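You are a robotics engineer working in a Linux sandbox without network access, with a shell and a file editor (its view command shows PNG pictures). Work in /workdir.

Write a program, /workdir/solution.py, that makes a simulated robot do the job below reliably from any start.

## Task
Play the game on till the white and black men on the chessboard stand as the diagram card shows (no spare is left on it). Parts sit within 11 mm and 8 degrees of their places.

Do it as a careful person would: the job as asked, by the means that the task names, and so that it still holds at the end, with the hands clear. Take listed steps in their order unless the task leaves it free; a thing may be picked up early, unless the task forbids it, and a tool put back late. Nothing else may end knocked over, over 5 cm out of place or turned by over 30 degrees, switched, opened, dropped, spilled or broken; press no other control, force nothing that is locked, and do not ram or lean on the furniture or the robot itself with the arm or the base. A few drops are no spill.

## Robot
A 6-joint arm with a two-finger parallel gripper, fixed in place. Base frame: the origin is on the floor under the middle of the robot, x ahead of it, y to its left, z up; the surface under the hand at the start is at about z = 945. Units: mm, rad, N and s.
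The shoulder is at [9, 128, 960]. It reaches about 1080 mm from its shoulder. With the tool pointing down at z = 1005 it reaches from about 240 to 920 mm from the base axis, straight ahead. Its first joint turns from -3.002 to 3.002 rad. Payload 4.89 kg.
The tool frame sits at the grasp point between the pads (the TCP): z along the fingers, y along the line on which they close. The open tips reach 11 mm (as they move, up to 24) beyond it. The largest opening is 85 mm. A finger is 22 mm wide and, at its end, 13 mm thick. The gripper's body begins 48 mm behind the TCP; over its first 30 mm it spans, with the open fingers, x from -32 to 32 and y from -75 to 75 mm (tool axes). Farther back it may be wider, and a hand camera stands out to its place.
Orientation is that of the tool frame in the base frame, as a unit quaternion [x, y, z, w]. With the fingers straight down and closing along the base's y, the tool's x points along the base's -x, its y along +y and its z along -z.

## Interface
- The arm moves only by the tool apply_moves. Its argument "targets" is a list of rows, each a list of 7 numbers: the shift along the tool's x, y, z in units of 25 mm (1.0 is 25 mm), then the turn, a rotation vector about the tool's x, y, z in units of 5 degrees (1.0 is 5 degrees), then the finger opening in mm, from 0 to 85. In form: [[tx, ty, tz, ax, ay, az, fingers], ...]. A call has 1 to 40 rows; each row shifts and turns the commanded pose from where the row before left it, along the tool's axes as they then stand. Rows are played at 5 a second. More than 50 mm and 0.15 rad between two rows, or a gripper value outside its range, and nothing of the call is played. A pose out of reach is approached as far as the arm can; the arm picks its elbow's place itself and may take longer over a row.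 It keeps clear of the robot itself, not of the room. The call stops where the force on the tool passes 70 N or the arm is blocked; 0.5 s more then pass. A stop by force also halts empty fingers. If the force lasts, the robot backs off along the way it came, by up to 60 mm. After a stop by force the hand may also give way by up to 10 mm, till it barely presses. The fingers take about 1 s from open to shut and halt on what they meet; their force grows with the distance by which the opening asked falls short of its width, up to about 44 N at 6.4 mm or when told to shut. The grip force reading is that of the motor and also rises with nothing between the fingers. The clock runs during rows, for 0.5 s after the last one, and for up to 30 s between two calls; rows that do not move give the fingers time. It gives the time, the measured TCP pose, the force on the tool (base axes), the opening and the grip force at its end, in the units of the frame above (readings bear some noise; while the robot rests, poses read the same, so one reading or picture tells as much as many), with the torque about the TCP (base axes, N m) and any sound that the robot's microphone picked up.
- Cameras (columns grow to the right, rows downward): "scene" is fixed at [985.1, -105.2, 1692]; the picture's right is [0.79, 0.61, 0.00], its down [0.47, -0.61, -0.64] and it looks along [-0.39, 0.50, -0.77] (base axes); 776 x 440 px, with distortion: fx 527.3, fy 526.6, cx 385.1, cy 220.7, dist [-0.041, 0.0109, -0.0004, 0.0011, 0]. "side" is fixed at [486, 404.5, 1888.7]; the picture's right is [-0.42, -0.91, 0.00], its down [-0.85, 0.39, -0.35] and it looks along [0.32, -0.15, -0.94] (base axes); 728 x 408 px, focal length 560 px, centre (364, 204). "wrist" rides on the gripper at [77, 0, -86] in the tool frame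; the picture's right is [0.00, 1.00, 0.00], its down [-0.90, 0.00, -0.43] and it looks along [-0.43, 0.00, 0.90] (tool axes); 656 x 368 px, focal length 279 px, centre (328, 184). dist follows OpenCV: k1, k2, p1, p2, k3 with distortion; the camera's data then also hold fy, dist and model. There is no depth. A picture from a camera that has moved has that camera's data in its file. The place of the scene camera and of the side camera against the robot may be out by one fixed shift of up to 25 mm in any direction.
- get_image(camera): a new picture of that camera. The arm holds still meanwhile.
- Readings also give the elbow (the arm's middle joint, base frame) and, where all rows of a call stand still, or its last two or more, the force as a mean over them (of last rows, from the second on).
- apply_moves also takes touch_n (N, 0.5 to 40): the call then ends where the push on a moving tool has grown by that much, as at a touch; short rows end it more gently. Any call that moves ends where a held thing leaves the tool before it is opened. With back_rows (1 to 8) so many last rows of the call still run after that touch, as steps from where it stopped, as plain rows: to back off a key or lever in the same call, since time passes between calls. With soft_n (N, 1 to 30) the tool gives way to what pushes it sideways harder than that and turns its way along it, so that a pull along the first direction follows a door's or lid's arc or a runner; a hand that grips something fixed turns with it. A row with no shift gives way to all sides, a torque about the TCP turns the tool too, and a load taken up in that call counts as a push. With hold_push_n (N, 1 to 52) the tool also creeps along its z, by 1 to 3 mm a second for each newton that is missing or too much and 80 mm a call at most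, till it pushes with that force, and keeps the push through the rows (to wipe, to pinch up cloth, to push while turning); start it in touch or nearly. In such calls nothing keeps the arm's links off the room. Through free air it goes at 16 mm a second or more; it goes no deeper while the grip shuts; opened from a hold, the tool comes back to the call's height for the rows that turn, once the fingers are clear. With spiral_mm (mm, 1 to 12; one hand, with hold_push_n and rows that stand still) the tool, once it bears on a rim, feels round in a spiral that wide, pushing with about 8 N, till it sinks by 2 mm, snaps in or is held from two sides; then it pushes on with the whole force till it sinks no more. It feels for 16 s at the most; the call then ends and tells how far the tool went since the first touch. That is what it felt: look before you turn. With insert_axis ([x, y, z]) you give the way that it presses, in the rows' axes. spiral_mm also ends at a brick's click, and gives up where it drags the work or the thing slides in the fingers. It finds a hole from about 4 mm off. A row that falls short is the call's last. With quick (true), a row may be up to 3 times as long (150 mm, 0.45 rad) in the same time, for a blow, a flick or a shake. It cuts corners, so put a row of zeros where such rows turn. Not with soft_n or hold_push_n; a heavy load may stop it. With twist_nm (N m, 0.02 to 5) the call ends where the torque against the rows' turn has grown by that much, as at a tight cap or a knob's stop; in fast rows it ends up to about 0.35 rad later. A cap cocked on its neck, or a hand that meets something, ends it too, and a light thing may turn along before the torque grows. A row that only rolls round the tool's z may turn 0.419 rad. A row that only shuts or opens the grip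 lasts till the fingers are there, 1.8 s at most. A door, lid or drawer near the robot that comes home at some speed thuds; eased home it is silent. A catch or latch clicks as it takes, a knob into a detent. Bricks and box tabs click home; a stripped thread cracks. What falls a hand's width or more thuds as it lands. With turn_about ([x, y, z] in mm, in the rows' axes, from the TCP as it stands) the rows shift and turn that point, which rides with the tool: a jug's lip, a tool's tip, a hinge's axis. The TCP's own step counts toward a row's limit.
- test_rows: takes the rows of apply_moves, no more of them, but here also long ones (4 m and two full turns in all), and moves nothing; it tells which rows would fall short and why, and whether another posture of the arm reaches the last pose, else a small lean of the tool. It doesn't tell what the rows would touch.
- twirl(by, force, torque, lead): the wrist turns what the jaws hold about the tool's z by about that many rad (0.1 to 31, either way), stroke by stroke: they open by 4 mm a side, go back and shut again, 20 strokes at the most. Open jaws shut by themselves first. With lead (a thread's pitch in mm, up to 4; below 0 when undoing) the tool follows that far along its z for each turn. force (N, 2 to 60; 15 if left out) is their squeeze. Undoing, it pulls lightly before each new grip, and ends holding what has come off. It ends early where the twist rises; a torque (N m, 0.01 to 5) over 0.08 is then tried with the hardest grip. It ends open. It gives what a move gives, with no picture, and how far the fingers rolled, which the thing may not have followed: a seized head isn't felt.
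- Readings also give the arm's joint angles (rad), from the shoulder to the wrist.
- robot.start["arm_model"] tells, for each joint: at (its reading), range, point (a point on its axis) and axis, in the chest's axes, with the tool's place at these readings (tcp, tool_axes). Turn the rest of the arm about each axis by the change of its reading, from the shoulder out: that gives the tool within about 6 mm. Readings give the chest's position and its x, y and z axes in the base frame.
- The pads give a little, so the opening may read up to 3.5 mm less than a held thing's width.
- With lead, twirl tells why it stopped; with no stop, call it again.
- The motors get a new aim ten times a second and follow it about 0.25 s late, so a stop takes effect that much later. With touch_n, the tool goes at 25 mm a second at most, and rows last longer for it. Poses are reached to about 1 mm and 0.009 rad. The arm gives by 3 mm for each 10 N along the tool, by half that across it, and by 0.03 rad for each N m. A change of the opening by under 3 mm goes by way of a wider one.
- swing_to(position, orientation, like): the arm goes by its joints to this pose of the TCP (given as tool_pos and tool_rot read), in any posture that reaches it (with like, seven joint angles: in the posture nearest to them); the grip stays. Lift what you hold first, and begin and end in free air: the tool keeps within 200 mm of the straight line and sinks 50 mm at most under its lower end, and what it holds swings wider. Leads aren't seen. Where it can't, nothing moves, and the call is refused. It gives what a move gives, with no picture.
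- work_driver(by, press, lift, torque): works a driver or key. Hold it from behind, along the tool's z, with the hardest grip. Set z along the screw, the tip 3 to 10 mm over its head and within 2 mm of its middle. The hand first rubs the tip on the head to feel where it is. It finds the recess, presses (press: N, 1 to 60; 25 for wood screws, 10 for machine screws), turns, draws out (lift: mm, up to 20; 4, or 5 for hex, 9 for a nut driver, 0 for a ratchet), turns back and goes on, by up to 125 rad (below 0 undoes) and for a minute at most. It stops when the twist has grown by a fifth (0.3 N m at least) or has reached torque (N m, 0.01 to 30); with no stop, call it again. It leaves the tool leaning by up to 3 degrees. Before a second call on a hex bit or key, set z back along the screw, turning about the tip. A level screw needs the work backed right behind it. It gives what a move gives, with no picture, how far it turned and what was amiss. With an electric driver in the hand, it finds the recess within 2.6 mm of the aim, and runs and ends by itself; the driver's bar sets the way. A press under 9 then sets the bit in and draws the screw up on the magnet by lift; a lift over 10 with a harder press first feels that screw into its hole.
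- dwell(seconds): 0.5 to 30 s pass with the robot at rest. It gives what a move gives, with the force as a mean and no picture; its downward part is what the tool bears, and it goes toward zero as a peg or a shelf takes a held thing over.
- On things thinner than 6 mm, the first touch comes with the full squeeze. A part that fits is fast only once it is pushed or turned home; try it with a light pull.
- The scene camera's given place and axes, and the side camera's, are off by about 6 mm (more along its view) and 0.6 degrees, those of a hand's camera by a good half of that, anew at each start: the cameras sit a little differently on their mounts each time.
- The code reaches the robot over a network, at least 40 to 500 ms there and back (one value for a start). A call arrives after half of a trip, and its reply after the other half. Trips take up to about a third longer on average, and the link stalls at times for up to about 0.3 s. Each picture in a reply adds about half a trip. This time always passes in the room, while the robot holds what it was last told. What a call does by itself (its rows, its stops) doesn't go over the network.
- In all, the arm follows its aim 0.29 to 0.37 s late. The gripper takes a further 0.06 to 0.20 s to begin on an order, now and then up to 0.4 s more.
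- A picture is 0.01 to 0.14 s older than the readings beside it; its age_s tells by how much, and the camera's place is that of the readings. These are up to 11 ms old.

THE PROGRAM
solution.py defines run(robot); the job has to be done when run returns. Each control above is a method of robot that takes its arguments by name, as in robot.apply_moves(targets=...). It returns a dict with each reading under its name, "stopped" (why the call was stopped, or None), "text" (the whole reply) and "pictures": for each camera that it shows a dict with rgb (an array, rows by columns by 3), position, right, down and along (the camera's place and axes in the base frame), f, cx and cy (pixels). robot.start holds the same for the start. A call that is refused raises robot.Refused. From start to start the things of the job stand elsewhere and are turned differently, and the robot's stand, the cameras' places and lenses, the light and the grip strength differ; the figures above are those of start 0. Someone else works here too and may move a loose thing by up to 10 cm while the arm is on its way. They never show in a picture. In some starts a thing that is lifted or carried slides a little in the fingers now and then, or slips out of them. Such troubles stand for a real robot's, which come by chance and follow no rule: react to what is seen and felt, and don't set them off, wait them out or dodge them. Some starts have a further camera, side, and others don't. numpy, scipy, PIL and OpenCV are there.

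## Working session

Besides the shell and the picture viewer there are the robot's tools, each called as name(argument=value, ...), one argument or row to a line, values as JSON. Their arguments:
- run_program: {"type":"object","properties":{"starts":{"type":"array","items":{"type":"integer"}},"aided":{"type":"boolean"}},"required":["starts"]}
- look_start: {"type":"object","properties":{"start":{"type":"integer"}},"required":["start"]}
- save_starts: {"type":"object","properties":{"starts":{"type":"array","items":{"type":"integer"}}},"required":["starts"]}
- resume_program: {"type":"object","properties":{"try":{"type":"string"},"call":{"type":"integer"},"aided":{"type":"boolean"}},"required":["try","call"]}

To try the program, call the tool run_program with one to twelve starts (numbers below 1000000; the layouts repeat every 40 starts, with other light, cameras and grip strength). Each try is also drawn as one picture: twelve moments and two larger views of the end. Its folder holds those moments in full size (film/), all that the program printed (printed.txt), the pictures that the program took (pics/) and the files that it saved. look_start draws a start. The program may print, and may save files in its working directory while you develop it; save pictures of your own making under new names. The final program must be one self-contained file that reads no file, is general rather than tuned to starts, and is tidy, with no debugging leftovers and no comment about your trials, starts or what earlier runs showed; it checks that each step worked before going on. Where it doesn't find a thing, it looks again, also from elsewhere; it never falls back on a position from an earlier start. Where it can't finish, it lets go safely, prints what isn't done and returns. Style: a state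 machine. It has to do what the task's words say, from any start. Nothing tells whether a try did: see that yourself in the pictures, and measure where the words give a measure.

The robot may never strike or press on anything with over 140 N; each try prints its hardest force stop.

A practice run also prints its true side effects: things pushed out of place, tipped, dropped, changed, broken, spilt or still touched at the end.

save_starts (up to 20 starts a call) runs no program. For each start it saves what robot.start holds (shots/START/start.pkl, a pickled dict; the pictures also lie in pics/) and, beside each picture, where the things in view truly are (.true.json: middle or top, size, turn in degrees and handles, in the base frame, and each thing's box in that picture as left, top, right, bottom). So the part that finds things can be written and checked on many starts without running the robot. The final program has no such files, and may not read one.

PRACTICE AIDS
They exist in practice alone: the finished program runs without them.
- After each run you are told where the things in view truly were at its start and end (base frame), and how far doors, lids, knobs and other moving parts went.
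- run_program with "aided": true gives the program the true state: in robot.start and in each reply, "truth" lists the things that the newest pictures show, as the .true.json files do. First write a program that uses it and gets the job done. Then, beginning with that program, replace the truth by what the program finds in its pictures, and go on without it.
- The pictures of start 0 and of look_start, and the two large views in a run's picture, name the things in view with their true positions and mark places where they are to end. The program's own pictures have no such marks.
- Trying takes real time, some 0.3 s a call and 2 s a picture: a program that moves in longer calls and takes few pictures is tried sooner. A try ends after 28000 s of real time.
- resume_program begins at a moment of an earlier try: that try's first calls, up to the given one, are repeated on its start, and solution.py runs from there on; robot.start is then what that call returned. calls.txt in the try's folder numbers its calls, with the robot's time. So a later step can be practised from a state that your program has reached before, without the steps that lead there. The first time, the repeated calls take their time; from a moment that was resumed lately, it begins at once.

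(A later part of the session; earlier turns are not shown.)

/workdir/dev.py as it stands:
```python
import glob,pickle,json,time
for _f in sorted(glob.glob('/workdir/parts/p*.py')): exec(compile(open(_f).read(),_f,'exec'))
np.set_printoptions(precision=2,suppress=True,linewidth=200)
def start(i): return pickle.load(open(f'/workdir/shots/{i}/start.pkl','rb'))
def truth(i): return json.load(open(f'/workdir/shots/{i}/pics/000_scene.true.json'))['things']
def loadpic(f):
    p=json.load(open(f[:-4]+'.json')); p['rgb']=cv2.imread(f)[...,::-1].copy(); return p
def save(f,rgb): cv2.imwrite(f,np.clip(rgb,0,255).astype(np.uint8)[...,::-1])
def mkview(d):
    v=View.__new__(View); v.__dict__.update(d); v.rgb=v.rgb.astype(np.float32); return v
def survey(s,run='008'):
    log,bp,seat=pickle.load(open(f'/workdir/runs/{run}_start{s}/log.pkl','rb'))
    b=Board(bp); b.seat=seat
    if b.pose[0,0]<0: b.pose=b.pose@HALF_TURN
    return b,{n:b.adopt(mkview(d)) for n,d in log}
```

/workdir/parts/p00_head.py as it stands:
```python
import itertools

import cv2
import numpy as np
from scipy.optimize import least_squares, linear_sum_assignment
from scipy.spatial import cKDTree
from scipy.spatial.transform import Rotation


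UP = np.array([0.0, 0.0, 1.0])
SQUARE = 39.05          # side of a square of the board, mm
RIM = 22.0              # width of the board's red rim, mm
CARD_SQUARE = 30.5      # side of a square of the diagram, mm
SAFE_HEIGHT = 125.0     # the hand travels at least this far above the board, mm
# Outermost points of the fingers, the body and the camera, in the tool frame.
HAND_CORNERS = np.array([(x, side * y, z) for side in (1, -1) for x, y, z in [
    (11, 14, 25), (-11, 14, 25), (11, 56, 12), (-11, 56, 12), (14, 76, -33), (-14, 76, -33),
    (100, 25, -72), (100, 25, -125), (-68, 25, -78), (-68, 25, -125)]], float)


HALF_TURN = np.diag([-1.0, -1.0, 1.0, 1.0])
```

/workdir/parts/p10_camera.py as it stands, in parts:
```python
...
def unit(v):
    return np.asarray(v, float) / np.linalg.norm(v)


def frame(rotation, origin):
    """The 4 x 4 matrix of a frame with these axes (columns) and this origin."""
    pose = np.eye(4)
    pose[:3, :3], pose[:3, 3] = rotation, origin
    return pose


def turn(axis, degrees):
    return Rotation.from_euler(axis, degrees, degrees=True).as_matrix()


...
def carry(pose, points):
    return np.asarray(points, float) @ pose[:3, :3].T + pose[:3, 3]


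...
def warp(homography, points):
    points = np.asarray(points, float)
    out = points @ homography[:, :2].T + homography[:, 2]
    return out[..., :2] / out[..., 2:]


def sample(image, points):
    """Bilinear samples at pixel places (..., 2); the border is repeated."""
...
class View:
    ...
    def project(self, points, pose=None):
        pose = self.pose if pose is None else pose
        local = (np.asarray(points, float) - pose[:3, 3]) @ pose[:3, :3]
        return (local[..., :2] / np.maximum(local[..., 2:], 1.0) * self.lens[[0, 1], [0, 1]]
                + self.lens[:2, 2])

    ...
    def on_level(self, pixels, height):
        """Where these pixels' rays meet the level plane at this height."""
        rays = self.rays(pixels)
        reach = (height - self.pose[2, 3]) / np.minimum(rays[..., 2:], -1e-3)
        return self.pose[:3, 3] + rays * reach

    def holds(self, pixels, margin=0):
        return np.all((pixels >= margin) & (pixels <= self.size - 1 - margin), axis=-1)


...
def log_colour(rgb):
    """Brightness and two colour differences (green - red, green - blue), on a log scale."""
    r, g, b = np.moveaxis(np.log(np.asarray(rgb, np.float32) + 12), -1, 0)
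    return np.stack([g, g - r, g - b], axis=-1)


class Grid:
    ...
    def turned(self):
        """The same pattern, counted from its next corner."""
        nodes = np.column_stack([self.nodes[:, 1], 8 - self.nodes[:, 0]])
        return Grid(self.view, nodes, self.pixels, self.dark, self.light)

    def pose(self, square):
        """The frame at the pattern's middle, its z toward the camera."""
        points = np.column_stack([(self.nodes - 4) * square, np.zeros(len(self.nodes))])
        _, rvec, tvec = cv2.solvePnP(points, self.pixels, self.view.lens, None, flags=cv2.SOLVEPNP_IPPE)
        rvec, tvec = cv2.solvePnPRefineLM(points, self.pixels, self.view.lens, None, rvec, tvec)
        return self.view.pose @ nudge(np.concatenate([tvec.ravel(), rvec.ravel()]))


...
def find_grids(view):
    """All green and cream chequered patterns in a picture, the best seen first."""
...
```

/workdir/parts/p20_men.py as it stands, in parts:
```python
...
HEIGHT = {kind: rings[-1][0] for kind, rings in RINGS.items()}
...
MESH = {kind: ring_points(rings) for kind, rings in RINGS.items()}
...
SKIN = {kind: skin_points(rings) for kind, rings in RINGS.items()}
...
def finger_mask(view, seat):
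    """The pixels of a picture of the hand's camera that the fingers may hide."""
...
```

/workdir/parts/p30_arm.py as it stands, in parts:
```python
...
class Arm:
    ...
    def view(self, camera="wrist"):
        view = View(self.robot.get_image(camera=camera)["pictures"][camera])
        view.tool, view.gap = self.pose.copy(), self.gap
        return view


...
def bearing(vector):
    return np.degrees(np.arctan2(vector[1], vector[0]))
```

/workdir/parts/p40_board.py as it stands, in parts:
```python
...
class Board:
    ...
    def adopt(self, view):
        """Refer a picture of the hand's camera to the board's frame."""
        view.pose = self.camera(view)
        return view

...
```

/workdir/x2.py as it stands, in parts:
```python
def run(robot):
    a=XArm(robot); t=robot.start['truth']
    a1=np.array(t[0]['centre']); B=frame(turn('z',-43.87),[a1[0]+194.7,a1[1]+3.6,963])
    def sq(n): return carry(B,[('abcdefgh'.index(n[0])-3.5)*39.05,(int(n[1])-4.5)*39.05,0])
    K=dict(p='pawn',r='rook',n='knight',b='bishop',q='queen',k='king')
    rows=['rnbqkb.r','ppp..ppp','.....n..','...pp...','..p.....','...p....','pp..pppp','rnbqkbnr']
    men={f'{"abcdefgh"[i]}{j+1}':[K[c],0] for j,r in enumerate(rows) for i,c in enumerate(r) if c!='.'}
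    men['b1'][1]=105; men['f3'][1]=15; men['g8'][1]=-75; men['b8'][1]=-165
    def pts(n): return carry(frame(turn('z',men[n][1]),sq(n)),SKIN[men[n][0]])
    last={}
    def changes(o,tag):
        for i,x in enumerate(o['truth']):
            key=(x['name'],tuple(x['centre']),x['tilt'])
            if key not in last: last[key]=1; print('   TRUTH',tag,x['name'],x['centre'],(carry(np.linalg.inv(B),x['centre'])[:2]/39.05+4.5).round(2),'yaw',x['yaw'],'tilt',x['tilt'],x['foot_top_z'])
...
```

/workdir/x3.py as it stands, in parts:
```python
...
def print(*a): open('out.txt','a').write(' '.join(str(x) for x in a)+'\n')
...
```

View /workdir/v/cards.png

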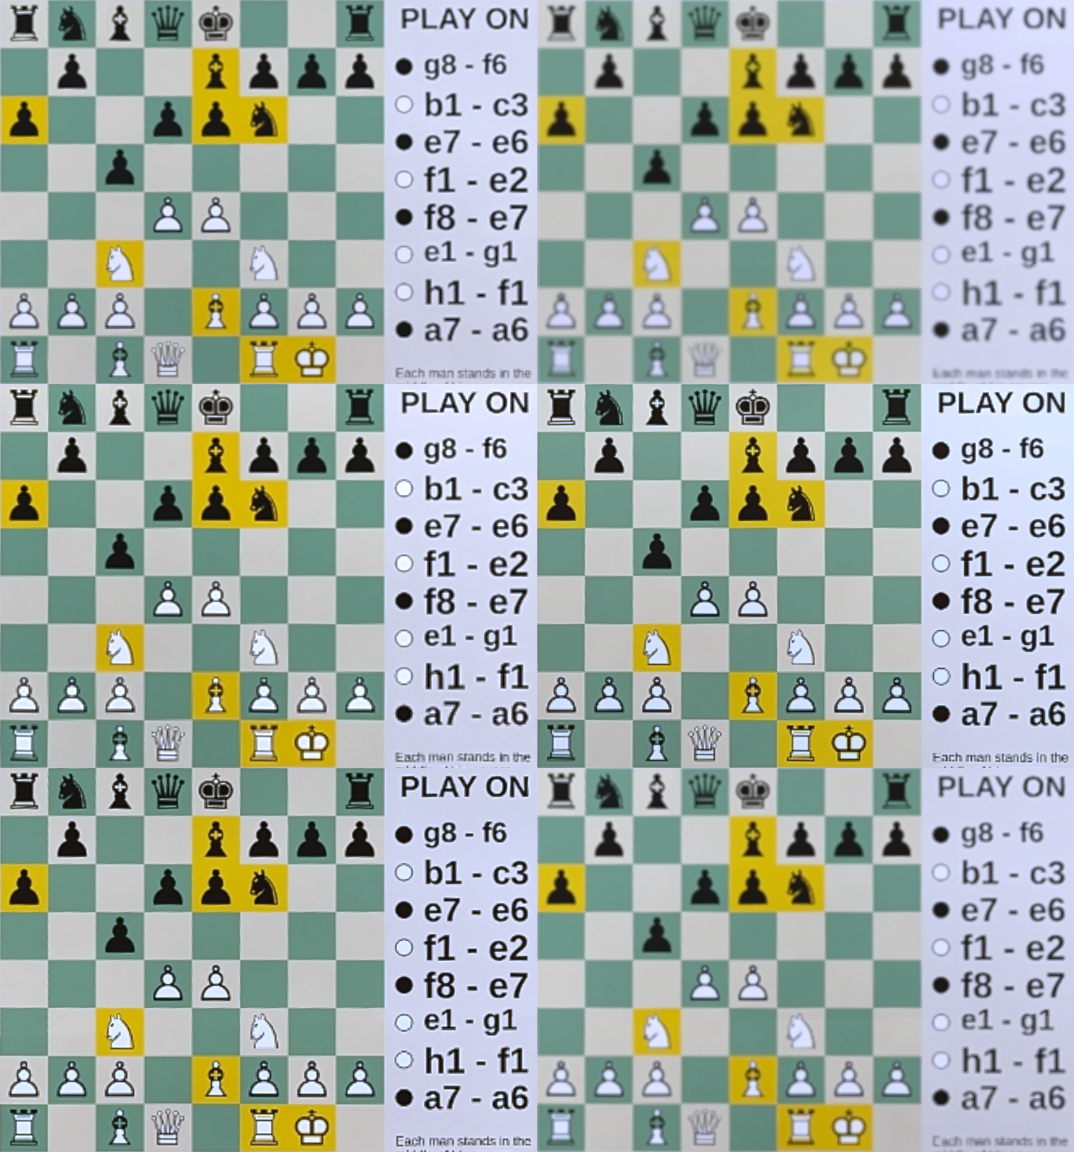

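```bash
cd /workdir && cat > parts/p50_card.py <<'E'
# ---------------------------------------------------------------- the card

CELL = 48               # pixels to a square in the flattened picture of the card
SQUARES = list(itertools.product(range(8), repeat=2))
# The diagram's signs in nine rows from the top: their left edges, then their right edges.
SIGNS = {
    "pawn": (21, 20, 17, 16, 16, 14, 11, 9, 9, 27, 28, 30, 32, 32, 34, 37, 39, 39),
    "rook": (10, 11, 13, 14, 14, 14, 14, 12, 10, 38, 37, 35, 34, 34, 34, 34, 36, 38),
    "knight": (20, 14, 12, 11, 10, 10, 10, 14, 13, 25, 26, 30, 33, 35, 36, 37, 38, 38),
    "bishop": (20, 19, 17, 16, 16, 17, 17, 16, 13, 28, 28, 31, 32, 32, 30, 30, 32, 35),
    "queen": (21, 13, 8, 10, 11, 13, 13, 13, 13, 26, 35, 40, 38, 36, 35, 34, 34, 34),
    "king": (21, 19, 10, 7, 6, 7, 9, 12, 12, 27, 28, 38, 41, 42, 41, 39, 36, 36),
}


def square_name(square):
    return "abcdefgh"[square[0]] + str(square[1] + 1)


def standing_grids(view):
    """The diagrams in a picture, each counted from its lower left corner."""
    grids = [grid for grid in find_grids(view) if grid.pose(CARD_SQUARE)[2, 2] < 0.85]
    return [grid if grid.pose(CARD_SQUARE)[2, 1] > 0 else grid.turned().turned() for grid in grids]


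def flatten_card(grids, seat):
    """The diagram and the list beside it, seen square on and merged. Cream is 1; unseen is nan."""
    across, down = np.meshgrid(np.arange(int(11.2 * CELL)) + 0.5, np.arange(8 * CELL) + 0.5)
    total, weights = 0.0, 0.0
    for grid in grids:
        spots = warp(grid.mapping, np.dstack([across / CELL, 8 - down / CELL]))
        hidden = sample(finger_mask(grid.view, seat).astype(np.float32), spots) > 0
        sharpness = np.linalg.norm(np.gradient(spots, axis=1), axis=-1) ** 4
        weight = (sharpness * (grid.view.holds(spots, 1) & ~hidden))[..., None]
        cream = np.exp(grid.light[0] - grid.light * [0, 1, 1])[[1, 0, 2]] - 12
        total, weights = total + weight * sample(grid.view.rgb, spots) / cream, weights + weight
    return (total / np.where(weights > 0, weights, np.nan)).astype(np.float32)


def read_diagram(card):
    """The men shown, as {square: (colour, kind)}, and the yellow squares, on which moves end."""
    position, yellow = {}, set()
    for file, rank in SQUARES:
        cell = card[(7 - rank) * CELL:(8 - rank) * CELL, file * CELL:(file + 1) * CELL]
        ground = np.median(cell[6:30, [3, 4, -5, -4]], axis=(0, 1))
        if ground[2] < 0.6 * ground[0]:
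            yellow.add((file, rank))
        ink = np.abs(cell - ground).max(axis=-1) > 0.14
        rows = np.pad(ink[4:40, 5:-5].reshape(9, 4, -1).sum(axis=1) >= 2, ((0, 0), (5, 5)))
        if rows.mean() > 0.05:
            edges = np.concatenate([rows.argmax(axis=1), CELL - rows[:, ::-1].argmax(axis=1)])
            edges = np.where(np.tile(rows.any(axis=1), 2), edges, CELL // 2)
            kind = min(SIGNS, key=lambda kind: np.abs(edges - SIGNS[kind]).sum())
            position[file, rank] = ("black" if cell[16:38, 18:30, 1].mean() < 0.5 else "white", kind)
    return position, yellow


def runs(flags):
    """Start and end of each run of true values."""
    return np.nonzero(np.diff(np.concatenate([[0], flags, [0]]).astype(int)))[0].reshape(-1, 2)


def word_print(ink):
    """A word's ink, cut to its bounds and scaled, as a unit vector."""
    x, y, width, height = cv2.boundingRect((ink > 0.45 * ink.max()).astype(np.uint8))
    word = cv2.resize(ink[y:y + height, x:x + width], (32, 24), interpolation=cv2.INTER_LINEAR)
    word = cv2.GaussianBlur(word, (0, 0), 1.3)
    return unit((word - word.mean()).ravel())


def printed_names():
    font, prints = ImageFont.load_default(48), []
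    for square in SQUARES:
        sheet = Image.new("L", (100, 80))
        ImageDraw.Draw(sheet).text((10, 5), square_name(square), 255, font, stroke_width=1)
        prints.append(word_print(np.asarray(sheet, np.float32)))
    return np.array(prints)


def read_lines(card):
    """For each move in the list: its side, and how like each square's name its two words are."""
    paper = card[:, 8 * CELL + 6:, 1]
    ink = np.clip(1 - paper / np.percentile(paper, 70), 0, 1)
    bullets, text, names, lines = ink[:, 11:18], ink[:, 28:], printed_names(), []
    for top, bottom in runs((text > 0.3).any(axis=1)):
        line = text[top:bottom]
        gaps = runs(~(line > 0.3).any(axis=0))[1:-1]
        if len(gaps) < 2 or bottom - top < 0.3 * CELL:
            continue
        first, second = np.sort(gaps[np.argsort(np.ptp(gaps, axis=1))[-2:]], axis=0)
        likeness = [names @ word_print(word) for word in (line[:, :first[0] + 1], line[:, second[1] - 1:])]
        if second[0] - first[1] < 0.8 * (bottom - top) and min(map(max, likeness)) > 0.5:
            middle = (top + bottom) // 2
            lines.append(("black" if bullets[middle - 3:middle + 4].mean() > 0.4 else "white", *likeness))
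    return lines


def may_move(colour, kind, start, end):
    across, ahead = abs(end[0] - start[0]), (end[1] - start[1]) * (1 if colour == "white" else -1)
    straight, slanting = across == 0 or ahead == 0, across == abs(ahead)
    return {"pawn": (across, ahead) in ((0, 1), (0, 2), (1, 1)), "knight": across * abs(ahead) == 2,
            "bishop": slanting, "rook": straight, "queen": straight or slanting,
            "king": max(across, abs(ahead)) == 1 or (across, ahead) == (2, 0)}[kind]


def read_card(card):
    """The position before the listed moves, and those moves; None unless list and diagram agree."""
    if np.isnan(card).any():
        return None
    (position, yellow), moves = read_diagram(card), []
    for side, starts, ends in reversed(read_lines(card)):
        choices = [(starts[i] + ends[j], start, end)
                   for j, end in enumerate(SQUARES) if position.get(end, [None])[0] == side
                   for i, start in enumerate(SQUARES)
                   if start not in position and may_move(*position[end], start, end)]
        if not choices or max(choices)[0] < starts.max() + ends.max() - 0.2:
            return None
        _, start, end = max(choices)
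        position[start] = position.pop(end)
        moves.insert(0, (start, end))
    return (position, moves) if moves and yellow <= {end for _, end in moves} else None


E
sed -i 's/^from scipy.optimize/from PIL import Image, ImageDraw, ImageFont\nfrom scipy.optimize/' parts/p00_head.py
cat > t7.py <<'E'
exec(open('dev.py').read())
fl=pickle.load(open('v/flat.pkl','rb'))
rows=['rnbqk..r','.p..bppp','p..ppn..','..p.....','...PP...','..N..N..','PPP.BPPP','R.BQ.RK.']
K=dict(p='pawn',r='rook',n='knight',b='bishop',q='queen',k='king')
want={(i,7-j):('white' if c.isupper() else 'black',K[c.lower()]) for j,r in enumerate(rows) for i,c in enumerate(r) if c!='.'}
mv='g8f6 b1c3 e7e6 f1e2 f8e7 e1g1 h1f1 a7a6'.split(); N=[square_name(s) for s in SQUARES]
for s,f in fl.items():
  for blur in (0,1.2):
    g=cv2.GaussianBlur(f,(0,0),blur) if blur else f
    p,y=read_diagram(g); L=read_lines(g)
    r=read_card(g)
    print(s,blur,p==want,len(y),len(L),r and [square_name(a)+square_name(b) for a,b in r[1]]==mv, ' '.join(f'{c[0]}:{N[a.argmax()]}{N[b.argmax()]}({a[N.index(m[:2])]-np.delete(a,N.index(m[:2])).max():.2f},{b[N.index(m[2:])]-np.delete(b,N.index(m[2:])).max():.2f};{min(a.max(),b.max()):.2f})' for (c,a,b),m in zip(L,mv)))
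E
python t7.py
```

```text
0 0 True 8 8 None b:g8f5(0.04,-0.00;0.79) w:b2c3(-0.34,0.11;0.74) b:e7e6(0.05,0.01;0.80) w:f2e2(-0.38,0.04;0.61) b:f8e7(0.10,0.07;0.90) w:e2g2(-0.34,-0.30;0.65) w:h2f2(-0.23,-0.27;0.63) b:a7a5(0.08,-0.00;0.85)
0 1.2 True 8 8 None b:g8f5(0.03,-0.03;0.84) w:b2c3(-0.21,0.10;0.74) b:e7e6(0.05,0.02;0.85) w:f2e2(-0.26,0.04;0.60) b:f8e7(0.10,0.06;0.90) w:e2g2(-0.32,-0.29;0.64) w:h2f2(-0.20,-0.24;0.61) b:a7a6(0.08,0.01;0.84)
19 0 False 8 8 None b:g8f5(0.04,-0.02;0.80) w:b2c3(-0.29,0.11;0.73) b:e7e6(0.05,0.01;0.82) w:f2e2(-0.33,0.04;0.61) b:f8e7(0.10,0.05;0.84) w:e2g2(-0.10,-0.23;0.68) w:h2f2(-0.25,-0.27;0.58) b:a7a6(0.07,0.02;0.80)
19 1.2 False 8 8 None b:g8f5(0.04,-0.03;0.76) w:b2c3(-0.15,0.11;0.72) b:e7e6(0.05,0.01;0.80) w:f2e2(-0.29,0.07;0.58) b:f8e7(0.09,0.06;0.83) w:e3g2(-0.08,-0.14;0.66) w:h2f3(-0.16,-0.04;0.61) b:a7a6(0.06,0.02;0.76)
10 0 True 8 8 None b:g8f5(0.05,-0.01;0.76) w:b2c3(-0.33,0.12;0.76) b:e7e6(0.07,0.01;0.86) w:f2e2(-0.27,0.04;0.55) b:f8e7(0.07,0.06;0.80) w:e2g2(-0.44,-0.35;0.66) w:h2f2(-0.34,-0.24;0.56) b:a7a6(0.09,0.00;0.86)
10 1.2 True 8 8 None b:g8f5(0.04,-0.05;0.78) w:b2c3(-0.30,0.12;0.74) b:e7e6(0.05,0.02;0.86) w:f2e2(-0.35,0.04;0.59) b:f8e7(0.09,0.06;0.89) w:e2g2(-0.32,-0.24;0.68) w:h2f2(-0.23,-0.31;0.58) b:a7a6(0.09,0.01;0.86)
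43 0 True 8 8 None b:g8f6(0.05,0.01;0.81) w:b2c3(-0.33,0.13;0.76) b:e7e6(0.05,0.02;0.86) w:f2e2(-0.29,0.04;0.58) b:f8e7(0.07,0.06;0.80) w:e2g2(-0.45,-0.33;0.68) w:h2f2(-0.30,-0.23;0.53) b:a7a6(0.09,0.02;0.84)
43 1.2 True 8 8 None b:g8f5(0.04,-0.03;0.81) w:b2c3(-0.31,0.11;0.74) b:e7e6(0.04,0.02;0.86) w:f2e2(-0.36,0.04;0.60) b:f8e7(0.10,0.06;0.90) w:e2g2(-0.33,-0.33;0.69) w:h2f2(-0.28,-0.33;0.60) b:a7a6(0.08,0.02;0.84)
57 0 True 8 8 None b:g8f5(0.03,-0.05;0.84) w:b2c3(-0.35,0.12;0.76) b:e7e6(0.06,0.02;0.89) w:f2e2(-0.29,0.06;0.56) b:f8e7(0.05,0.06;0.68) w:e2g2(-0.36,-0.36;0.72) w:h2f2(-0.26,-0.30;0.57) b:a7a6(0.07,0.01;0.87)
57 1.2 True 8 8 None b:g8f5(0.03,-0.05;0.82) w:b2c3(-0.33,0.11;0.74) b:e7e6(0.06,0.02;0.88) w:f2e2(-0.28,0.06;0.61) b:f8e7(0.10,0.05;0.90) w:e2g2(-0.33,-0.25;0.70) w:h2f2(-0.25,-0.18;0.55) b:a7a6(0.07,0.01;0.87)
61 0 True 8 8 None b:g8f5(0.03,-0.01;0.84) w:b2c3(-0.23,0.11;0.75) b:e7e6(0.06,0.01;0.81) w:f2e2(-0.30,0.04;0.60) b:f8e7(0.09,0.06;0.82) w:e2g2(-0.37,-0.11;0.66) w:h2f2(-0.24,-0.29;0.59) b:a7a6(0.10,0.00;0.86)
61 1.2 True 8 8 None b:g8f5(0.04,-0.04;0.77) w:b2c3(-0.22,0.12;0.73) b:e7e6(0.06,0.02;0.81) w:f2e2(-0.14,0.04;0.59) b:f8e7(0.09,0.06;0.82) w:e2g3(-0.34,-0.10;0.65) w:h3f2(-0.10,-0.26;0.57) b:a7a6(0.08,0.02;0.85)
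67 0 True 8 8 None b:g8f5(0.04,-0.04;0.81) w:b2c3(-0.33,0.12;0.74) b:e7e6(0.06,0.01;0.85) w:f2e2(-0.37,0.05;0.61) b:f8e7(0.10,0.06;0.89) w:e2g2(-0.31,-0.31;0.67) w:h2f2(-0.28,-0.30;0.60) b:a7a6(0.08,0.01;0.82)
67 1.2 True 8 8 None b:g8f5(0.04,-0.03;0.78) w:b2c3(-0.31,0.12;0.73) b:e7e6(0.05,0.01;0.85) w:f2e2(-0.25,0.04;0.60) b:f8e7(0.10,0.06;0.88) w:e2g2(-0.28,-0.22;0.66) w:h2f2(-0.14,-0.27;0.58) b:a7a6(0.07,0.02;0.87)
69 0 True 8 8 None b:g8f5(0.06,-0.06;0.76) w:b2c3(-0.30,0.11;0.75) b:e7e6(0.05,0.02;0.86) w:f2e2(-0.37,0.05;0.63) b:f8e7(0.10,0.07;0.88) w:e2g2(-0.33,-0.39;0.69) w:h2f2(-0.30,-0.36;0.62) b:a7a6(0.08,0.01;0.83)
69 1.2 True 8 8 None b:g8f5(0.05,-0.04;0.82) w:b2c3(-0.28,0.12;0.74) b:e7e6(0.05,0.02;0.86) w:f2e2(-0.35,0.05;0.60) b:f8e7(0.09,0.06;0.88) w:e2g2(-0.31,-0.23;0.69) w:h2f2(-0.18,-0.34;0.60) b:a7a6(0.06,0.01;0.84)
```

```bash
cd /workdir && python - <<'E'
s=open('parts/p50_card.py').read()
a=s.index('def word_print'); b=s.index('def may_move')
new='''def glyph_print(ink):
    """A letter's ink, cut to its bounds and scaled, as a unit vector."""
    ink = cv2.resize(ink, None, fx=4, fy=4)
    x, y, width, height = cv2.boundingRect((ink > 0.5 * ink.max()).astype(np.uint8))
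    glyph = cv2.resize(ink[y:y + height, x:x + width], (14, 20), interpolation=cv2.INTER_AREA)
    glyph = cv2.GaussianBlur(glyph, (0, 0), 0.8)
    return unit((glyph - glyph.mean()).ravel() + 1e-6)


def printed_glyph(letter):
    sheet = Image.new("L", (120, 160))
    pen = ImageDraw.Draw(sheet)
    pen.text((60, 110), letter, 255, ImageFont.load_default(100), "ms", stroke_width=2)
    if letter == "1":
        pen.rectangle((38, 101, 88, 112), 255)
    return glyph_print(np.asarray(sheet, np.float32))


def read_word(word, glyphs):
    """How like the name of each square a word is."""
    third = word.shape[1] // 3
    cut = third + np.argmin(word.max(axis=0)[third:-third])
    return np.add.outer(glyphs[:8] @ glyph_print(word[:, :cut]), glyphs[8:] @ glyph_print(word[:, cut:])).ravel() / 2


def read_lines(card):
    """For each move in the list: its side, and how like each square's name its two words are."""
    paper = card[:, 8 * CELL + 6:, 1]
    ink = np.clip(1 - paper / np.percentile(paper, 70), 0, 1)
    bullets, text, lines = ink[:, 11:18], ink[:, 28:], []
    glyphs = np.array([printed_glyph(letter) for letter in "abcdefgh12345678"])
    for top, bottom in runs((text > 0.3).any(axis=1)):
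        line = text[top:bottom]
        marks = runs((line > 0.3).any(axis=0))
        if len(marks) < 3 or bottom - top < 0.3 * CELL:
            continue
        first, second = np.sort(np.argsort(marks[1:, 0] - marks[:-1, 1])[-2:])
        words = line[:, marks[0, 0]:marks[first, 1]], line[:, marks[second + 1, 0]:marks[-1, 1]]
        if second == first + 1 and all(0.7 < word.shape[1] / (bottom - top) < 1.8 for word in words):
            middle = (top + bottom) // 2
            side = "black" if bullets[middle - 3:middle + 4].mean() > 0.4 else "white"
            lines.append((side, *(read_word(word, glyphs) for word in words)))
    return lines


'''
open('parts/p50_card.py','w').write(s[:a]+new+s[b:])
E
cat >> t7.py <<'E'
p,y=read_diagram(fl[19]); print([(k,p.get(k),want.get(k)) for k in SQUARES if p.get(k)!=want.get(k)])
for s in (19,10,61):
  print(s,[(want[k][0][0]+want[k][1][:2],round(float(fl[s][(7-k[1])*48+16:(7-k[1])*48+38,k[0]*48+18:k[0]*48+30,1].mean()),2)) for k in want if want[k][1]!='pawn'])
E
python t7.py
```

```text
0 0 True 8 8 True b:g8f6(0.10,0.04;0.88) w:b1c3(0.02,0.13;0.88) b:e7e6(0.06,0.03;0.81) w:f1e2(0.26,0.07;0.83) b:f8e7(0.11,0.06;0.88) w:e1g1(0.05,0.24;0.82) w:h1f1(0.11,0.30;0.90) b:a7a6(0.13,0.03;0.74)
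0 1.2 True 8 8 True b:g8f6(0.11,0.05;0.78) w:b1c3(0.03,0.16;0.85) b:e7e6(0.04,0.02;0.75) w:f1e2(0.28,0.05;0.79) b:f8e7(0.10,0.04;0.85) w:e1g1(0.04,0.19;0.78) w:h1f1(0.09,0.29;0.87) b:a7a6(0.12,0.02;0.76)
19 0 False 8 8 True b:g8f6(0.11,0.05;0.78) w:b1c3(0.03,0.17;0.86) b:e7e6(0.08,0.03;0.73) w:f1e2(0.29,0.04;0.75) b:f8e7(0.10,0.03;0.82) w:e1g1(0.06,0.21;0.73) w:h1f1(0.08,0.27;0.86) b:a7a6(0.12,0.02;0.74)
19 1.2 False 8 8 True b:g8f6(0.05,0.03;0.58) w:b1c3(0.03,0.18;0.82) b:e7e6(0.06,0.04;0.65) w:f1e2(0.28,0.05;0.71) b:f8e7(0.11,0.06;0.76) w:e1g1(0.02,0.18;0.65) w:h1f1(0.08,0.27;0.84) b:a7a6(0.10,0.03;0.57)
10 0 True 8 8 True b:g8f6(0.10,0.03;0.84) w:b1c3(0.03,0.13;0.91) b:e7e6(0.07,0.03;0.84) w:f1e2(0.27,0.07;0.81) b:f8e7(0.10,0.07;0.88) w:e1g1(0.05,0.23;0.81) w:h1f1(0.10,0.27;0.86) b:a7a5(0.12,-0.00;0.73)
10 1.2 True 8 8 True b:g8f6(0.11,0.03;0.81) w:b1c3(0.03,0.15;0.88) b:e7e6(0.04,0.02;0.79) w:f1e2(0.29,0.06;0.79) b:f8e7(0.10,0.05;0.84) w:e1g1(0.01,0.20;0.72) w:h1f1(0.09,0.25;0.83) b:a7a5(0.15,-0.00;0.75)
43 0 True 8 8 True b:g8f6(0.09,0.05;0.89) w:b1c3(0.05,0.13;0.92) b:e7e6(0.06,0.02;0.85) w:f1e2(0.28,0.10;0.87) b:f8e7(0.10,0.10;0.88) w:e1g1(0.04,0.18;0.85) w:h1f1(0.10,0.31;0.86) b:a7a6(0.10,0.06;0.64)
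43 1.2 True 8 8 True b:g8f6(0.10,0.06;0.86) w:b1c3(0.04,0.15;0.88) b:e7e6(0.03,0.02;0.79) w:f1e2(0.30,0.09;0.85) b:f8e7(0.11,0.07;0.87) w:e1g1(0.04,0.15;0.81) w:h1f1(0.10,0.31;0.87) b:a7a6(0.11,0.06;0.70)
57 0 True 8 8 True b:g8f6(0.11,0.02;0.91) w:b1c3(0.05,0.13;0.91) b:e7e6(0.08,0.04;0.86) w:f1e2(0.28,0.07;0.85) b:f8e7(0.10,0.08;0.91) w:e1g1(0.08,0.21;0.88) w:h1f1(0.10,0.26;0.83) b:a7a6(0.09,0.02;0.75)
57 1.2 True 8 8 True b:g8f6(0.12,0.04;0.73) w:b1c3(0.04,0.15;0.89) b:e7e6(0.07,0.03;0.80) w:f1e2(0.29,0.08;0.84) b:f8e7(0.10,0.06;0.87) w:e1g1(0.07,0.19;0.81) w:h1f1(0.10,0.28;0.83) b:a7a6(0.12,0.02;0.82)
61 0 True 8 8 True b:g8f6(0.12,0.04;0.83) w:b1c3(0.04,0.14;0.88) b:e7e6(0.04,0.03;0.78) w:f1e2(0.28,0.07;0.79) b:f8e7(0.11,0.05;0.86) w:e1g1(0.05,0.22;0.76) w:h1f1(0.10,0.26;0.81) b:a7a6(0.15,0.02;0.80)
61 1.2 True 8 8 True b:g8f6(0.11,0.03;0.69) w:b1c3(0.04,0.17;0.87) b:e7e6(0.02,0.03;0.72) w:f1e2(0.28,0.05;0.76) b:f8e7(0.10,0.04;0.83) w:e1g1(0.04,0.18;0.68) w:h1f1(0.09,0.27;0.78) b:a7a6(0.13,0.02;0.74)
67 0 True 8 8 True b:g8f6(0.10,0.03;0.88) w:b1c3(0.02,0.12;0.87) b:e7e6(0.08,0.03;0.81) w:f1e2(0.28,0.07;0.84) b:f8e7(0.10,0.07;0.88) w:e1g1(0.05,0.22;0.82) w:h1f1(0.10,0.31;0.90) b:a7a6(0.14,0.02;0.77)
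67 1.2 True 8 8 True b:g8f6(0.11,0.04;0.79) w:b1c3(0.02,0.15;0.85) b:e7e6(0.05,0.03;0.74) w:f1e2(0.29,0.06;0.80) b:f8e7(0.11,0.05;0.84) w:e1g1(0.03,0.15;0.74) w:h1f1(0.09,0.29;0.85) b:a7a6(0.13,0.04;0.76)
69 0 True 8 8 True b:g8f6(0.10,0.02;0.85) w:b1c3(0.03,0.13;0.90) b:e7e6(0.06,0.03;0.84) w:f1e2(0.28,0.08;0.84) b:f8e7(0.11,0.07;0.89) w:e1g1(0.06,0.23;0.85) w:h1f1(0.10,0.30;0.89) b:a7a6(0.11,0.04;0.77)
69 1.2 True 8 8 True b:g8f6(0.11,0.02;0.80) w:b1c3(0.03,0.15;0.86) b:e7e6(0.05,0.02;0.78) w:f1e2(0.29,0.08;0.82) b:f8e7(0.10,0.05;0.85) w:e1g1(0.05,0.19;0.77) w:h1f1(0.10,0.30;0.87) b:a7a6(0.11,0.04;0.75)
[((4, 7), ('white', 'king'), ('black', 'king'))]
19 [('bro', 0.33), ('bkn', 0.2), ('bbi', 0.47), ('bqu', 0.45), ('bki', 0.52), ('bro', 0.28), ('bbi', 0.43), ('bkn', 0.23), ('wkn', 1.05), ('wkn', 1.05), ('wbi', 0.81), ('wro', 0.96), ('wbi', 0.76), ('wqu', 0.85), ('wro', 0.97), ('wki', 0.89)]
10 [('bro', 0.27), ('bkn', 0.16), ('bbi', 0.37), ('bqu', 0.38), ('bki', 0.44), ('bro', 0.23), ('bbi', 0.33), ('bkn', 0.17), ('wkn', 1.12), ('wkn', 1.14), ('wbi', 0.8), ('wro', 1.05), ('wbi', 0.75), ('wqu', 0.86), ('wro', 1.07), ('wki', 0.89)]
61 [('bro', 0.3), ('bkn', 0.2), ('bbi', 0.43), ('bqu', 0.42), ('bki', 0.49), ('bro', 0.24), ('bbi', 0.39), ('bkn', 0.19), ('wkn', 1.11), ('wkn', 1.09), ('wbi', 0.81), ('wro', 1.01), ('wbi', 0.76), ('wqu', 0.84), ('wro', 0.99), ('wki', 0.86)]
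```

```bash
cd /workdir && sed -i 's/cell\[16:38, 18:30, 1\].mean() < 0.5 /cell[16:38, 18:30, 1].mean() < 0.63 /' parts/p50_card.py && sed -i 's/^from scipy.optimize/from scipy.ndimage import gaussian_filter\nfrom scipy.optimize/' parts/p00_head.py && cat > parts/p60_see.py <<'E'
# ---------------------------------------------------------------- seeing the men

COLOURS = ("white", "black")
TONE_LOW, TONE_STEP, TONE_BINS = np.array([-2.8, -1.6, -0.6]), np.array([0.1, 0.04, 0.025]), (36, 60, 48)


def middle_of(square):
    return np.array([square[0] - 3.5, square[1] - 3.5, 0.0]) * SQUARE


class Man:
    """A chessman: his pose in the board's frame, and the square that he belongs on for now."""

    def __init__(self, colour, kind, square):
        self.colour, self.kind, self.square = colour, kind, square
        self.pose = frame(np.eye(3), middle_of(square or (0, 0)))

    def __str__(self):
        return f"the {self.colour} {self.kind}" + (f" for {square_name(self.square)}" if self.square else "")

    @property
    def foot(self):
        return self.pose[:3, 3]

    def skin(self):
        return carry(self.pose, SKIN[self.kind])


def silhouette(view, kind, pose):
    """Rows and columns of the pixels that a man covers."""
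    rings = view.project(carry(pose, MESH[kind]))
    low = np.clip(rings.min(axis=(0, 1)), 0, view.size).astype(int)
    high = np.clip(rings.max(axis=(0, 1)) + 2, 0, view.size).astype(int)
    canvas = np.zeros((high - low)[::-1], np.uint8)
    if canvas.size:
        rings = np.round((rings - low) * 8).astype(np.int32)
        for pair in np.concatenate([rings[1:], rings[:-1]], axis=1):
            cv2.fillConvexPoly(canvas, cv2.convexHull(pair), 1, cv2.LINE_4, 3)
    rows, cols = np.nonzero(canvas)
    return rows + low[1], cols + low[0]


class Sight:
    """A picture of the hand's camera, and for each pixel how much more like a man than the ground it is."""

    def __init__(self, view, board):
        self.view, self.clear = board.adopt(view), ~finger_mask(view, board.seat)
        pixels = np.dstack(np.meshgrid(*map(np.arange, view.size)))
        spots = view.on_level(pixels, 0)[..., :2]
        extent = np.abs(spots).max(axis=-1) - 4 * SQUARE
        self.ground = np.select([extent > RIM, extent > 0], [3, 2], np.floor(spots / SQUARE).sum(axis=-1) % 2)
        self.tones = log_colour(cv2.GaussianBlur(view.rgb, (0, 0), 0.6))
        self.evidence = {}

    def cover(self, men):
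        """How many of these men lie on each pixel."""
        count = np.zeros(self.clear.shape, np.uint8)
        for man in men:
            count[silhouette(self.view, man.kind, man.pose)] += 1
        return count

    def tone_bins(self, men):
        """Each pixel's colour, taken against that of the cream squares, as the number of a bin."""
        cream = (self.ground == 1) & self.clear & (self.cover(men) == 0)
        tones = self.tones - np.median(self.tones[cream if cream.any() else self.clear], axis=0)
        bins = ((tones - TONE_LOW) / TONE_STEP).astype(int)
        return np.ravel_multi_index(np.moveaxis(bins, -1, 0), TONE_BINS, mode="clip")

    def weigh(self, palette, men):
        white, black, *grounds = palette[:, self.tone_bins(men)]
        ground = sum(odds * cv2.GaussianBlur((self.ground == k).astype(np.float32), (0, 0), 1.0)
                     for k, odds in enumerate(grounds))
        whole = white + black + ground
        for colour, odds in zip(COLOURS, (white, black)):
            self.evidence[colour] = ((2 * odds - whole) / (whole + 2e-6) * self.clear).astype(np.float32)
        return self


def learn_palette(sights, men):
    """How often each colour occurs on white men, black men, dark squares, light squares, rim and table."""
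    counts = np.zeros((6, np.prod(TONE_BINS)))
    for sight in sights:
        white, black = ((sight.cover([man for man in men if man.colour == colour]) > 0).astype(np.uint8)
                        for colour in COLOURS)
        bare = cv2.dilate(white | black, np.ones((3, 3))) == 0
        masks = [cv2.erode(own & ~other, np.ones((4, 4))) > 0 for own, other in ((white, black), (black, white))]
        bins = sight.tone_bins(men)
        for row, mask in zip(counts, masks + [bare & (sight.ground == k) for k in range(4)]):
            row += np.bincount(bins[mask & sight.clear], minlength=len(row))
    smooth = gaussian_filter(counts.reshape(6, *TONE_BINS), (0, 1, 1, 1)).reshape(6, -1)
    return (smooth / np.maximum(smooth.sum(axis=1, keepdims=True), 1)).astype(np.float32)


E
cat >> dev.py <<'E'
_rows=['rnbqkbnr','pp..pppp','...p....','..p.....','...PP...','.....N..','PPP..PPP','RNBQKB.R']
_K=dict(p='pawn',r='rook',n='knight',b='bishop',q='queen',k='king')
def start_men(): return [Man('white' if c.isupper() else 'black',_K[c.lower()],(i,7-j)) for j,r in enumerate(_rows) for i,c in enumerate(r) if c!='.']
def show(sight,men=None):
    im=sight.view.rgb.copy()
    for m in men or []:
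        k=np.zeros(im.shape[:2],np.uint8); k[silhouette(sight.view,m.kind,m.pose)]=1
        im[(k>0)&(cv2.erode(k,np.ones((3,3)))==0)]=(255,0,255) if m.colour=='white' else (0,255,255)
    ev=np.dstack([np.clip(sight.evidence['white'],0,1),np.clip(sight.evidence['black'],0,1),np.clip(-np.maximum(sight.evidence['white'],sight.evidence['black']),0,1)*.5])*255
    return np.hstack([im,ev])
E
cat > t7.py <<'E'
exec(open('dev.py').read())
ims=[]
for s,ns in ((0,(1,)),(19,(2,)),(10,(4,))):
    b,vs=survey(s,'009'); men=start_men(); t=time.time()
    sights=[Sight(vs[f'b{k}'],b) for k in range(6)]; print(time.time()-t)
    pal=learn_palette(sights,men); print(time.time()-t)
    for g in sights: g.weigh(pal,men)
    print(time.time()-t)
    for n in ns: ims.append(show(sights[n],men))
save('v/ev.png',np.vstack(ims))
E
python t7.py
```

```text
0.5385012626647949
0.9602441787719727
1.3758997917175293
0.46259236335754395
0.7244100570678711
0.9837267398834229
0.4233438968658447
0.7294456958770752
0.9534351825714111
```

View /workdir/v/ev.png

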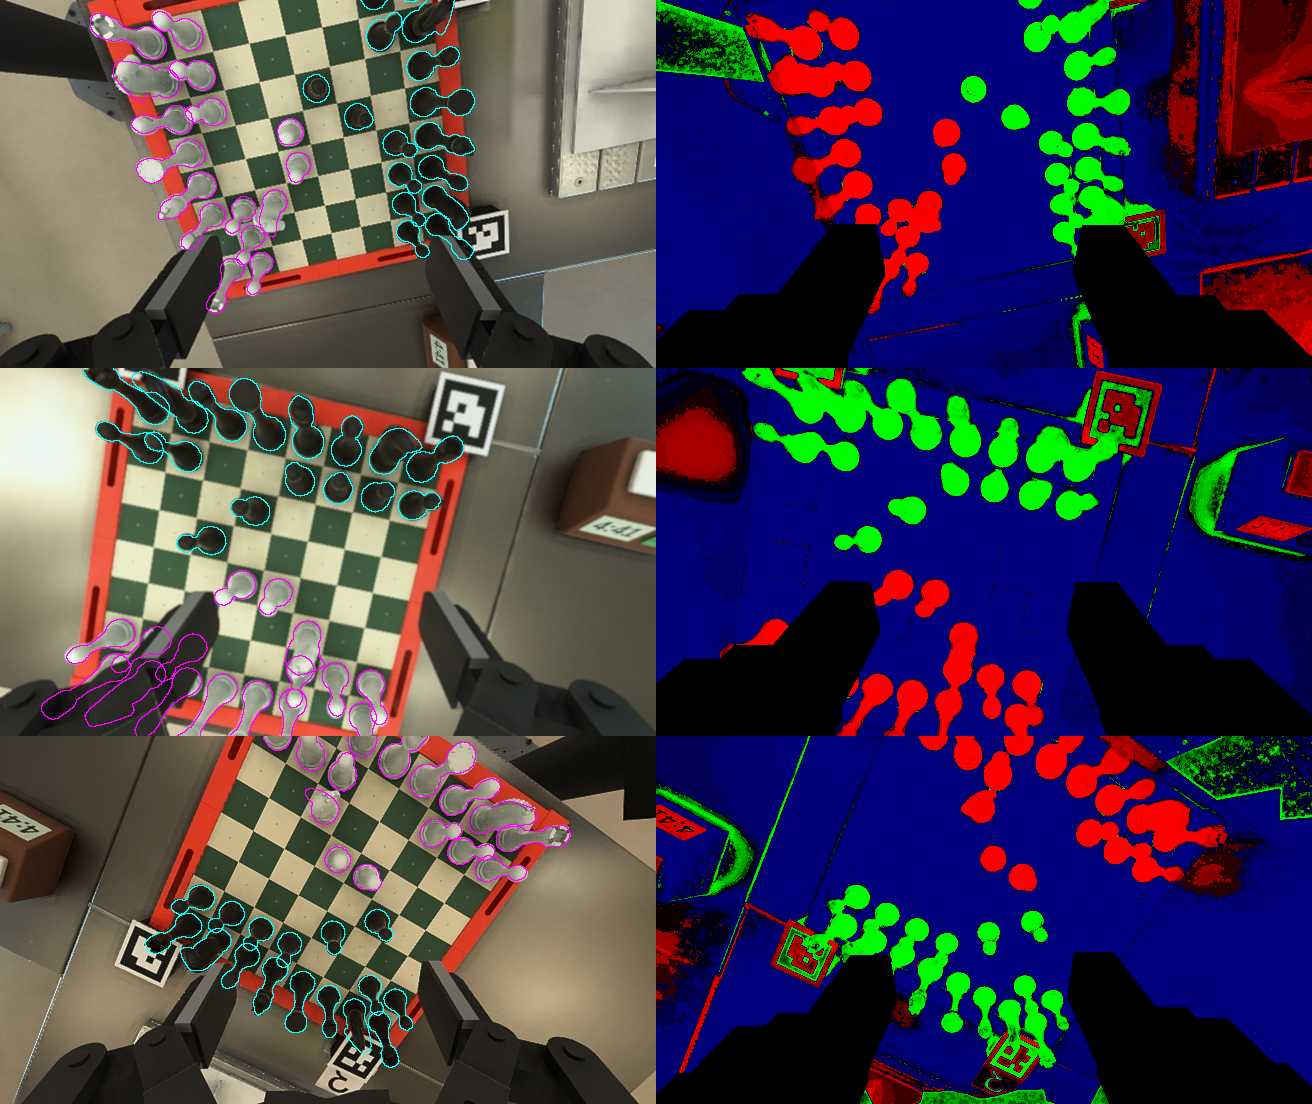

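```bash
cd /workdir && cat >> parts/p60_see.py <<'E'
class Survey:
    """Fits the men to a set of pictures. Each man is judged on the pixels that no other covers."""

    def __init__(self, sights, men):
        self.sights, self.covers, self.drawn = sights, [sight.cover([]) for sight in sights], {}
        for man in men:
            self.enter(man)

    def enter(self, man):
        self.drawn[man] = [silhouette(sight.view, man.kind, man.pose) for sight in self.sights]
        for cover, pixels in zip(self.covers, self.drawn[man]):
            cover[pixels] += 1

    def withdraw(self, man):
        for cover, pixels in zip(self.covers, self.drawn.pop(man, [])):
            cover[pixels] -= 1

    def support(self, man):
        """Mean evidence on his own pixels (-1 to 1), and in how many pictures' worth he shows."""
        total, count, shown = 0.0, 0, 0.0
        for sight, cover, pixels in zip(self.sights, self.covers, self.drawn[man]):
            own = (cover[pixels] == 1) & sight.clear[pixels]
            total, count = total + sight.evidence[man.colour][pixels][own].sum(), count + own.sum()
            shown += own.mean() if len(own) else 0.0
        return total / max(count, 1), shown

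    def unexplained(self, colour):
        return [sight.evidence[colour] * (cover == 0) for sight, cover in zip(self.sights, self.covers)]

    def best_shift(self, maps, kind, pose, reach):
        """The pose, shifted on the board by up to `reach`, that covers the most evidence; and that sum."""
        steps = np.linspace(-reach, reach, 25)
        shifts = np.column_stack([*map(np.ravel, np.meshgrid(steps, steps)), np.zeros(625)])
        middle, totals = carry(pose, [0, 0, 0.4 * HEIGHT[kind]]), -0.3 * (shifts ** 2).sum(axis=1)
        for sight, evidence in zip(self.sights, maps):
            rows, cols = silhouette(sight.view, kind, pose)
            if len(rows) < 30:
                continue
            moved = sight.view.project(middle + shifts) - sight.view.project(middle)
            pad = int(np.abs(moved).max()) + 2
            stencil = np.zeros((np.ptp(rows) + 1, np.ptp(cols) + 1), np.float32)
            stencil[rows - rows.min(), cols - cols.min()] = 1
            window = cv2.getRectSubPix(evidence, tuple(np.add(stencil.shape[::-1], 2 * pad)),
                                       ((cols.min() + cols.max()) / 2, (rows.min() + rows.max()) / 2))
            totals += sample(cv2.matchTemplate(window, stencil, cv2.TM_CCORR), moved + pad)
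        return frame(pose[:3, :3], pose[:3, 3] + shifts[np.argmax(totals)]), totals.max()

    def fit(self, man, reach, turns=(0,)):
        """Shift him, and turn him about the vertical, to where the pictures show him best."""
        self.withdraw(man)
        maps = self.unexplained(man.colour)
        middle = carry(man.pose, [0, 0, 0.4 * HEIGHT[man.kind]])
        spins = [frame(turn("z", angle), middle - turn("z", angle) @ middle) for angle in turns]
        fits = [self.best_shift(maps, man.kind, spin @ man.pose, reach) for spin in spins]
        man.pose = max(fits, key=lambda fit: fit[1])[0]
        self.enter(man)


E
cat > t7.py <<'E'
exec(open('dev.py').read())
ims=[]
for s in (0,19,10,43,57,61,67,69):
    b,vs=survey(s,'009'); men=start_men(); t=time.time()
    sights=[Sight(vs[f'b{k}'],b) for k in range(6)]
    pal=learn_palette(sights,men)
    for g in sights: g.weigh(pal,men)
    sv=Survey(sights,men)
    for m in men: sv.fit(m,6,range(0,360,20) if m.kind=='knight' else (0,))
    for m in men: sv.fit(m,3,range(-15,16,3) if m.kind=='knight' else (0,))
    print(s,round(time.time()-t,1),[(square_name(m.square),round(bearing((b.pose@m.pose)[:3,0]))) for m in men if m.kind=='knight'])
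    T=np.array([x['centre'] for x in truth(s%40) if 'chess' in x['name']])
    err=[]
    for m in men:
        if m.colour=='white':
            p=carry(b.pose@m.pose,[2.5*(m.kind=='knight'),0,0]); k=np.argmin(np.linalg.norm(T[:,:2]-p[:2],axis=1)); err.append(p[:2]-T[k,:2])
    err=np.array(err); print('   white err mean',err.mean(0),'max dev',np.abs(err-err.mean(0)).max(0),'sup',np.array([sv.support(m) for m in men]).min(0))
    print('   ',' '.join(f'{square_name(m.square)}:{(m.foot-middle_of(m.square))[0]:.1f},{(m.foot-middle_of(m.square))[1]:.1f}' for m in men[:16]))
    if s in (0,19): ims.append(np.hstack([cv2.resize(show(sights[k],men)[y:y+184,x:x+328],None,fx=2,fy=2,interpolation=cv2.INTER_CUBIC) for k,x,y in ((2,200,0),(5,200,0))]))
save('v/ev.png',np.vstack(ims))
E
python t7.py
```

```text
0 2.7 [('b8', 85), ('g8', -67), ('f3', 13), ('b1', 110)]
   white err mean [ 0.73 -0.17] max dev [0.71 0.7 ] sup [0.72 3.04]
    a8:-1.0,1.5 b8:0.5,1.0 c8:0.0,1.0 d8:0.0,0.0 e8:0.5,1.5 f8:1.0,-0.5 g8:0.5,1.0 h8:0.5,2.0 a7:-1.0,0.5 b7:2.0,1.0 e7:-1.0,0.0 f7:0.0,1.5 g7:1.0,2.5 h7:1.0,0.0 d6:0.0,1.0 c5:0.5,1.5
19 2.4 [('b8', 85), ('g8', -64), ('f3', 13), ('b1', 107)]
   white err mean [ 0.48 -0.03] max dev [0.86 0.69] sup [0.7  2.75]
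    a8:-0.5,1.5 b8:0.5,1.5 c8:0.0,1.5 d8:0.0,0.0 e8:0.5,1.5 f8:1.0,-0.5 g8:0.5,1.0 h8:0.0,1.5 a7:0.0,0.0 b7:2.0,1.0 e7:-1.0,0.0 f7:0.0,2.0 g7:1.0,2.5 h7:1.0,0.5 d6:0.5,1.0 c5:0.5,1.5
10 2.4 [('b8', 85), ('g8', -67), ('f3', 13), ('b1', 113)]
   white err mean [-0.24 -0.37] max dev [0.69 0.66] sup [0.69 3.69]
    a8:-1.0,1.0 b8:0.5,1.0 c8:0.0,1.0 d8:0.0,0.0 e8:0.5,1.5 f8:1.0,-0.5 g8:0.0,1.0 h8:-0.5,1.5 a7:0.0,0.0 b7:2.0,1.0 e7:-1.0,0.0 f7:0.0,1.0 g7:1.0,2.0 h7:1.0,0.0 d6:0.0,1.0 c5:0.5,1.5
43 2.4 [('b8', 85), ('g8', -67), ('f3', 16), ('b1', 113)]
   white err mean [ 0.38 -0.21] max dev [0.7  0.73] sup [0.73 2.8 ]
    a8:-1.0,1.0 b8:0.5,1.0 c8:0.0,1.0 d8:0.0,0.0 e8:0.5,1.5 f8:1.0,-0.5 g8:0.5,1.0 h8:-0.5,1.5 a7:0.0,0.0 b7:2.0,0.5 e7:-1.0,0.0 f7:0.0,1.0 g7:1.0,2.0 h7:1.0,0.0 d6:0.0,1.0 c5:0.5,1.5
57 2.4 [('b8', 79), ('g8', -67), ('f3', 16), ('b1', 110)]
   white err mean [0.27 0.37] max dev [0.75 1.  ] sup [0.72 2.79]
    a8:-1.0,1.0 b8:0.5,1.0 c8:0.0,1.0 d8:0.0,0.0 e8:0.5,1.5 f8:1.0,-0.5 g8:0.5,1.0 h8:-0.5,1.0 a7:0.0,0.0 b7:2.0,0.5 e7:-1.0,-0.5 f7:0.0,1.0 g7:0.5,2.0 h7:1.0,-0.5 d6:0.5,1.0 c5:0.5,1.5
61 2.8 [('b8', 93), ('g8', -67), ('f3', 13), ('b1', 113)]
   white err mean [-0.01  0.41] max dev [0.94 0.61] sup [0.73 3.9 ]
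    a8:-1.0,1.5 b8:0.5,1.0 c8:0.0,1.0 d8:0.0,0.0 e8:1.0,1.5 f8:1.0,-0.5 g8:0.5,1.0 h8:0.0,1.0 a7:-0.8,0.5 b7:2.0,1.0 e7:-1.0,-0.5 f7:0.0,1.5 g7:1.0,2.5 h7:1.0,0.0 d6:0.0,1.0 c5:0.5,1.5
67 2.7 [('b8', 85), ('g8', -67), ('f3', 13), ('b1', 113)]
   white err mean [0.46 0.02] max dev [0.61 0.73] sup [0.71 2.82]
    a8:-1.0,1.5 b8:0.5,1.0 c8:0.0,1.5 d8:0.0,0.0 e8:0.5,1.5 f8:1.0,-0.5 g8:0.5,1.0 h8:-0.5,1.5 a7:0.0,0.0 b7:2.0,1.0 e7:-1.0,0.0 f7:0.0,1.0 g7:1.0,2.0 h7:1.0,0.0 d6:0.0,1.0 c5:0.5,1.5
69 2.6 [('b8', 82), ('g8', -67), ('f3', 13), ('b1', 110)]
   white err mean [0.58 0.17] max dev [0.31 0.69] sup [0.76 3.72]
    a8:-1.5,1.5 b8:0.5,1.0 c8:0.0,1.0 d8:0.0,0.0 e8:0.5,1.0 f8:1.0,-0.5 g8:0.5,1.0 h8:0.0,1.0 a7:0.0,0.0 b7:2.0,0.5 e7:-1.0,-0.5 f7:0.0,1.5 g7:0.5,2.0 h7:1.0,-0.5 d6:0.5,1.0 c5:0.5,1.5
```

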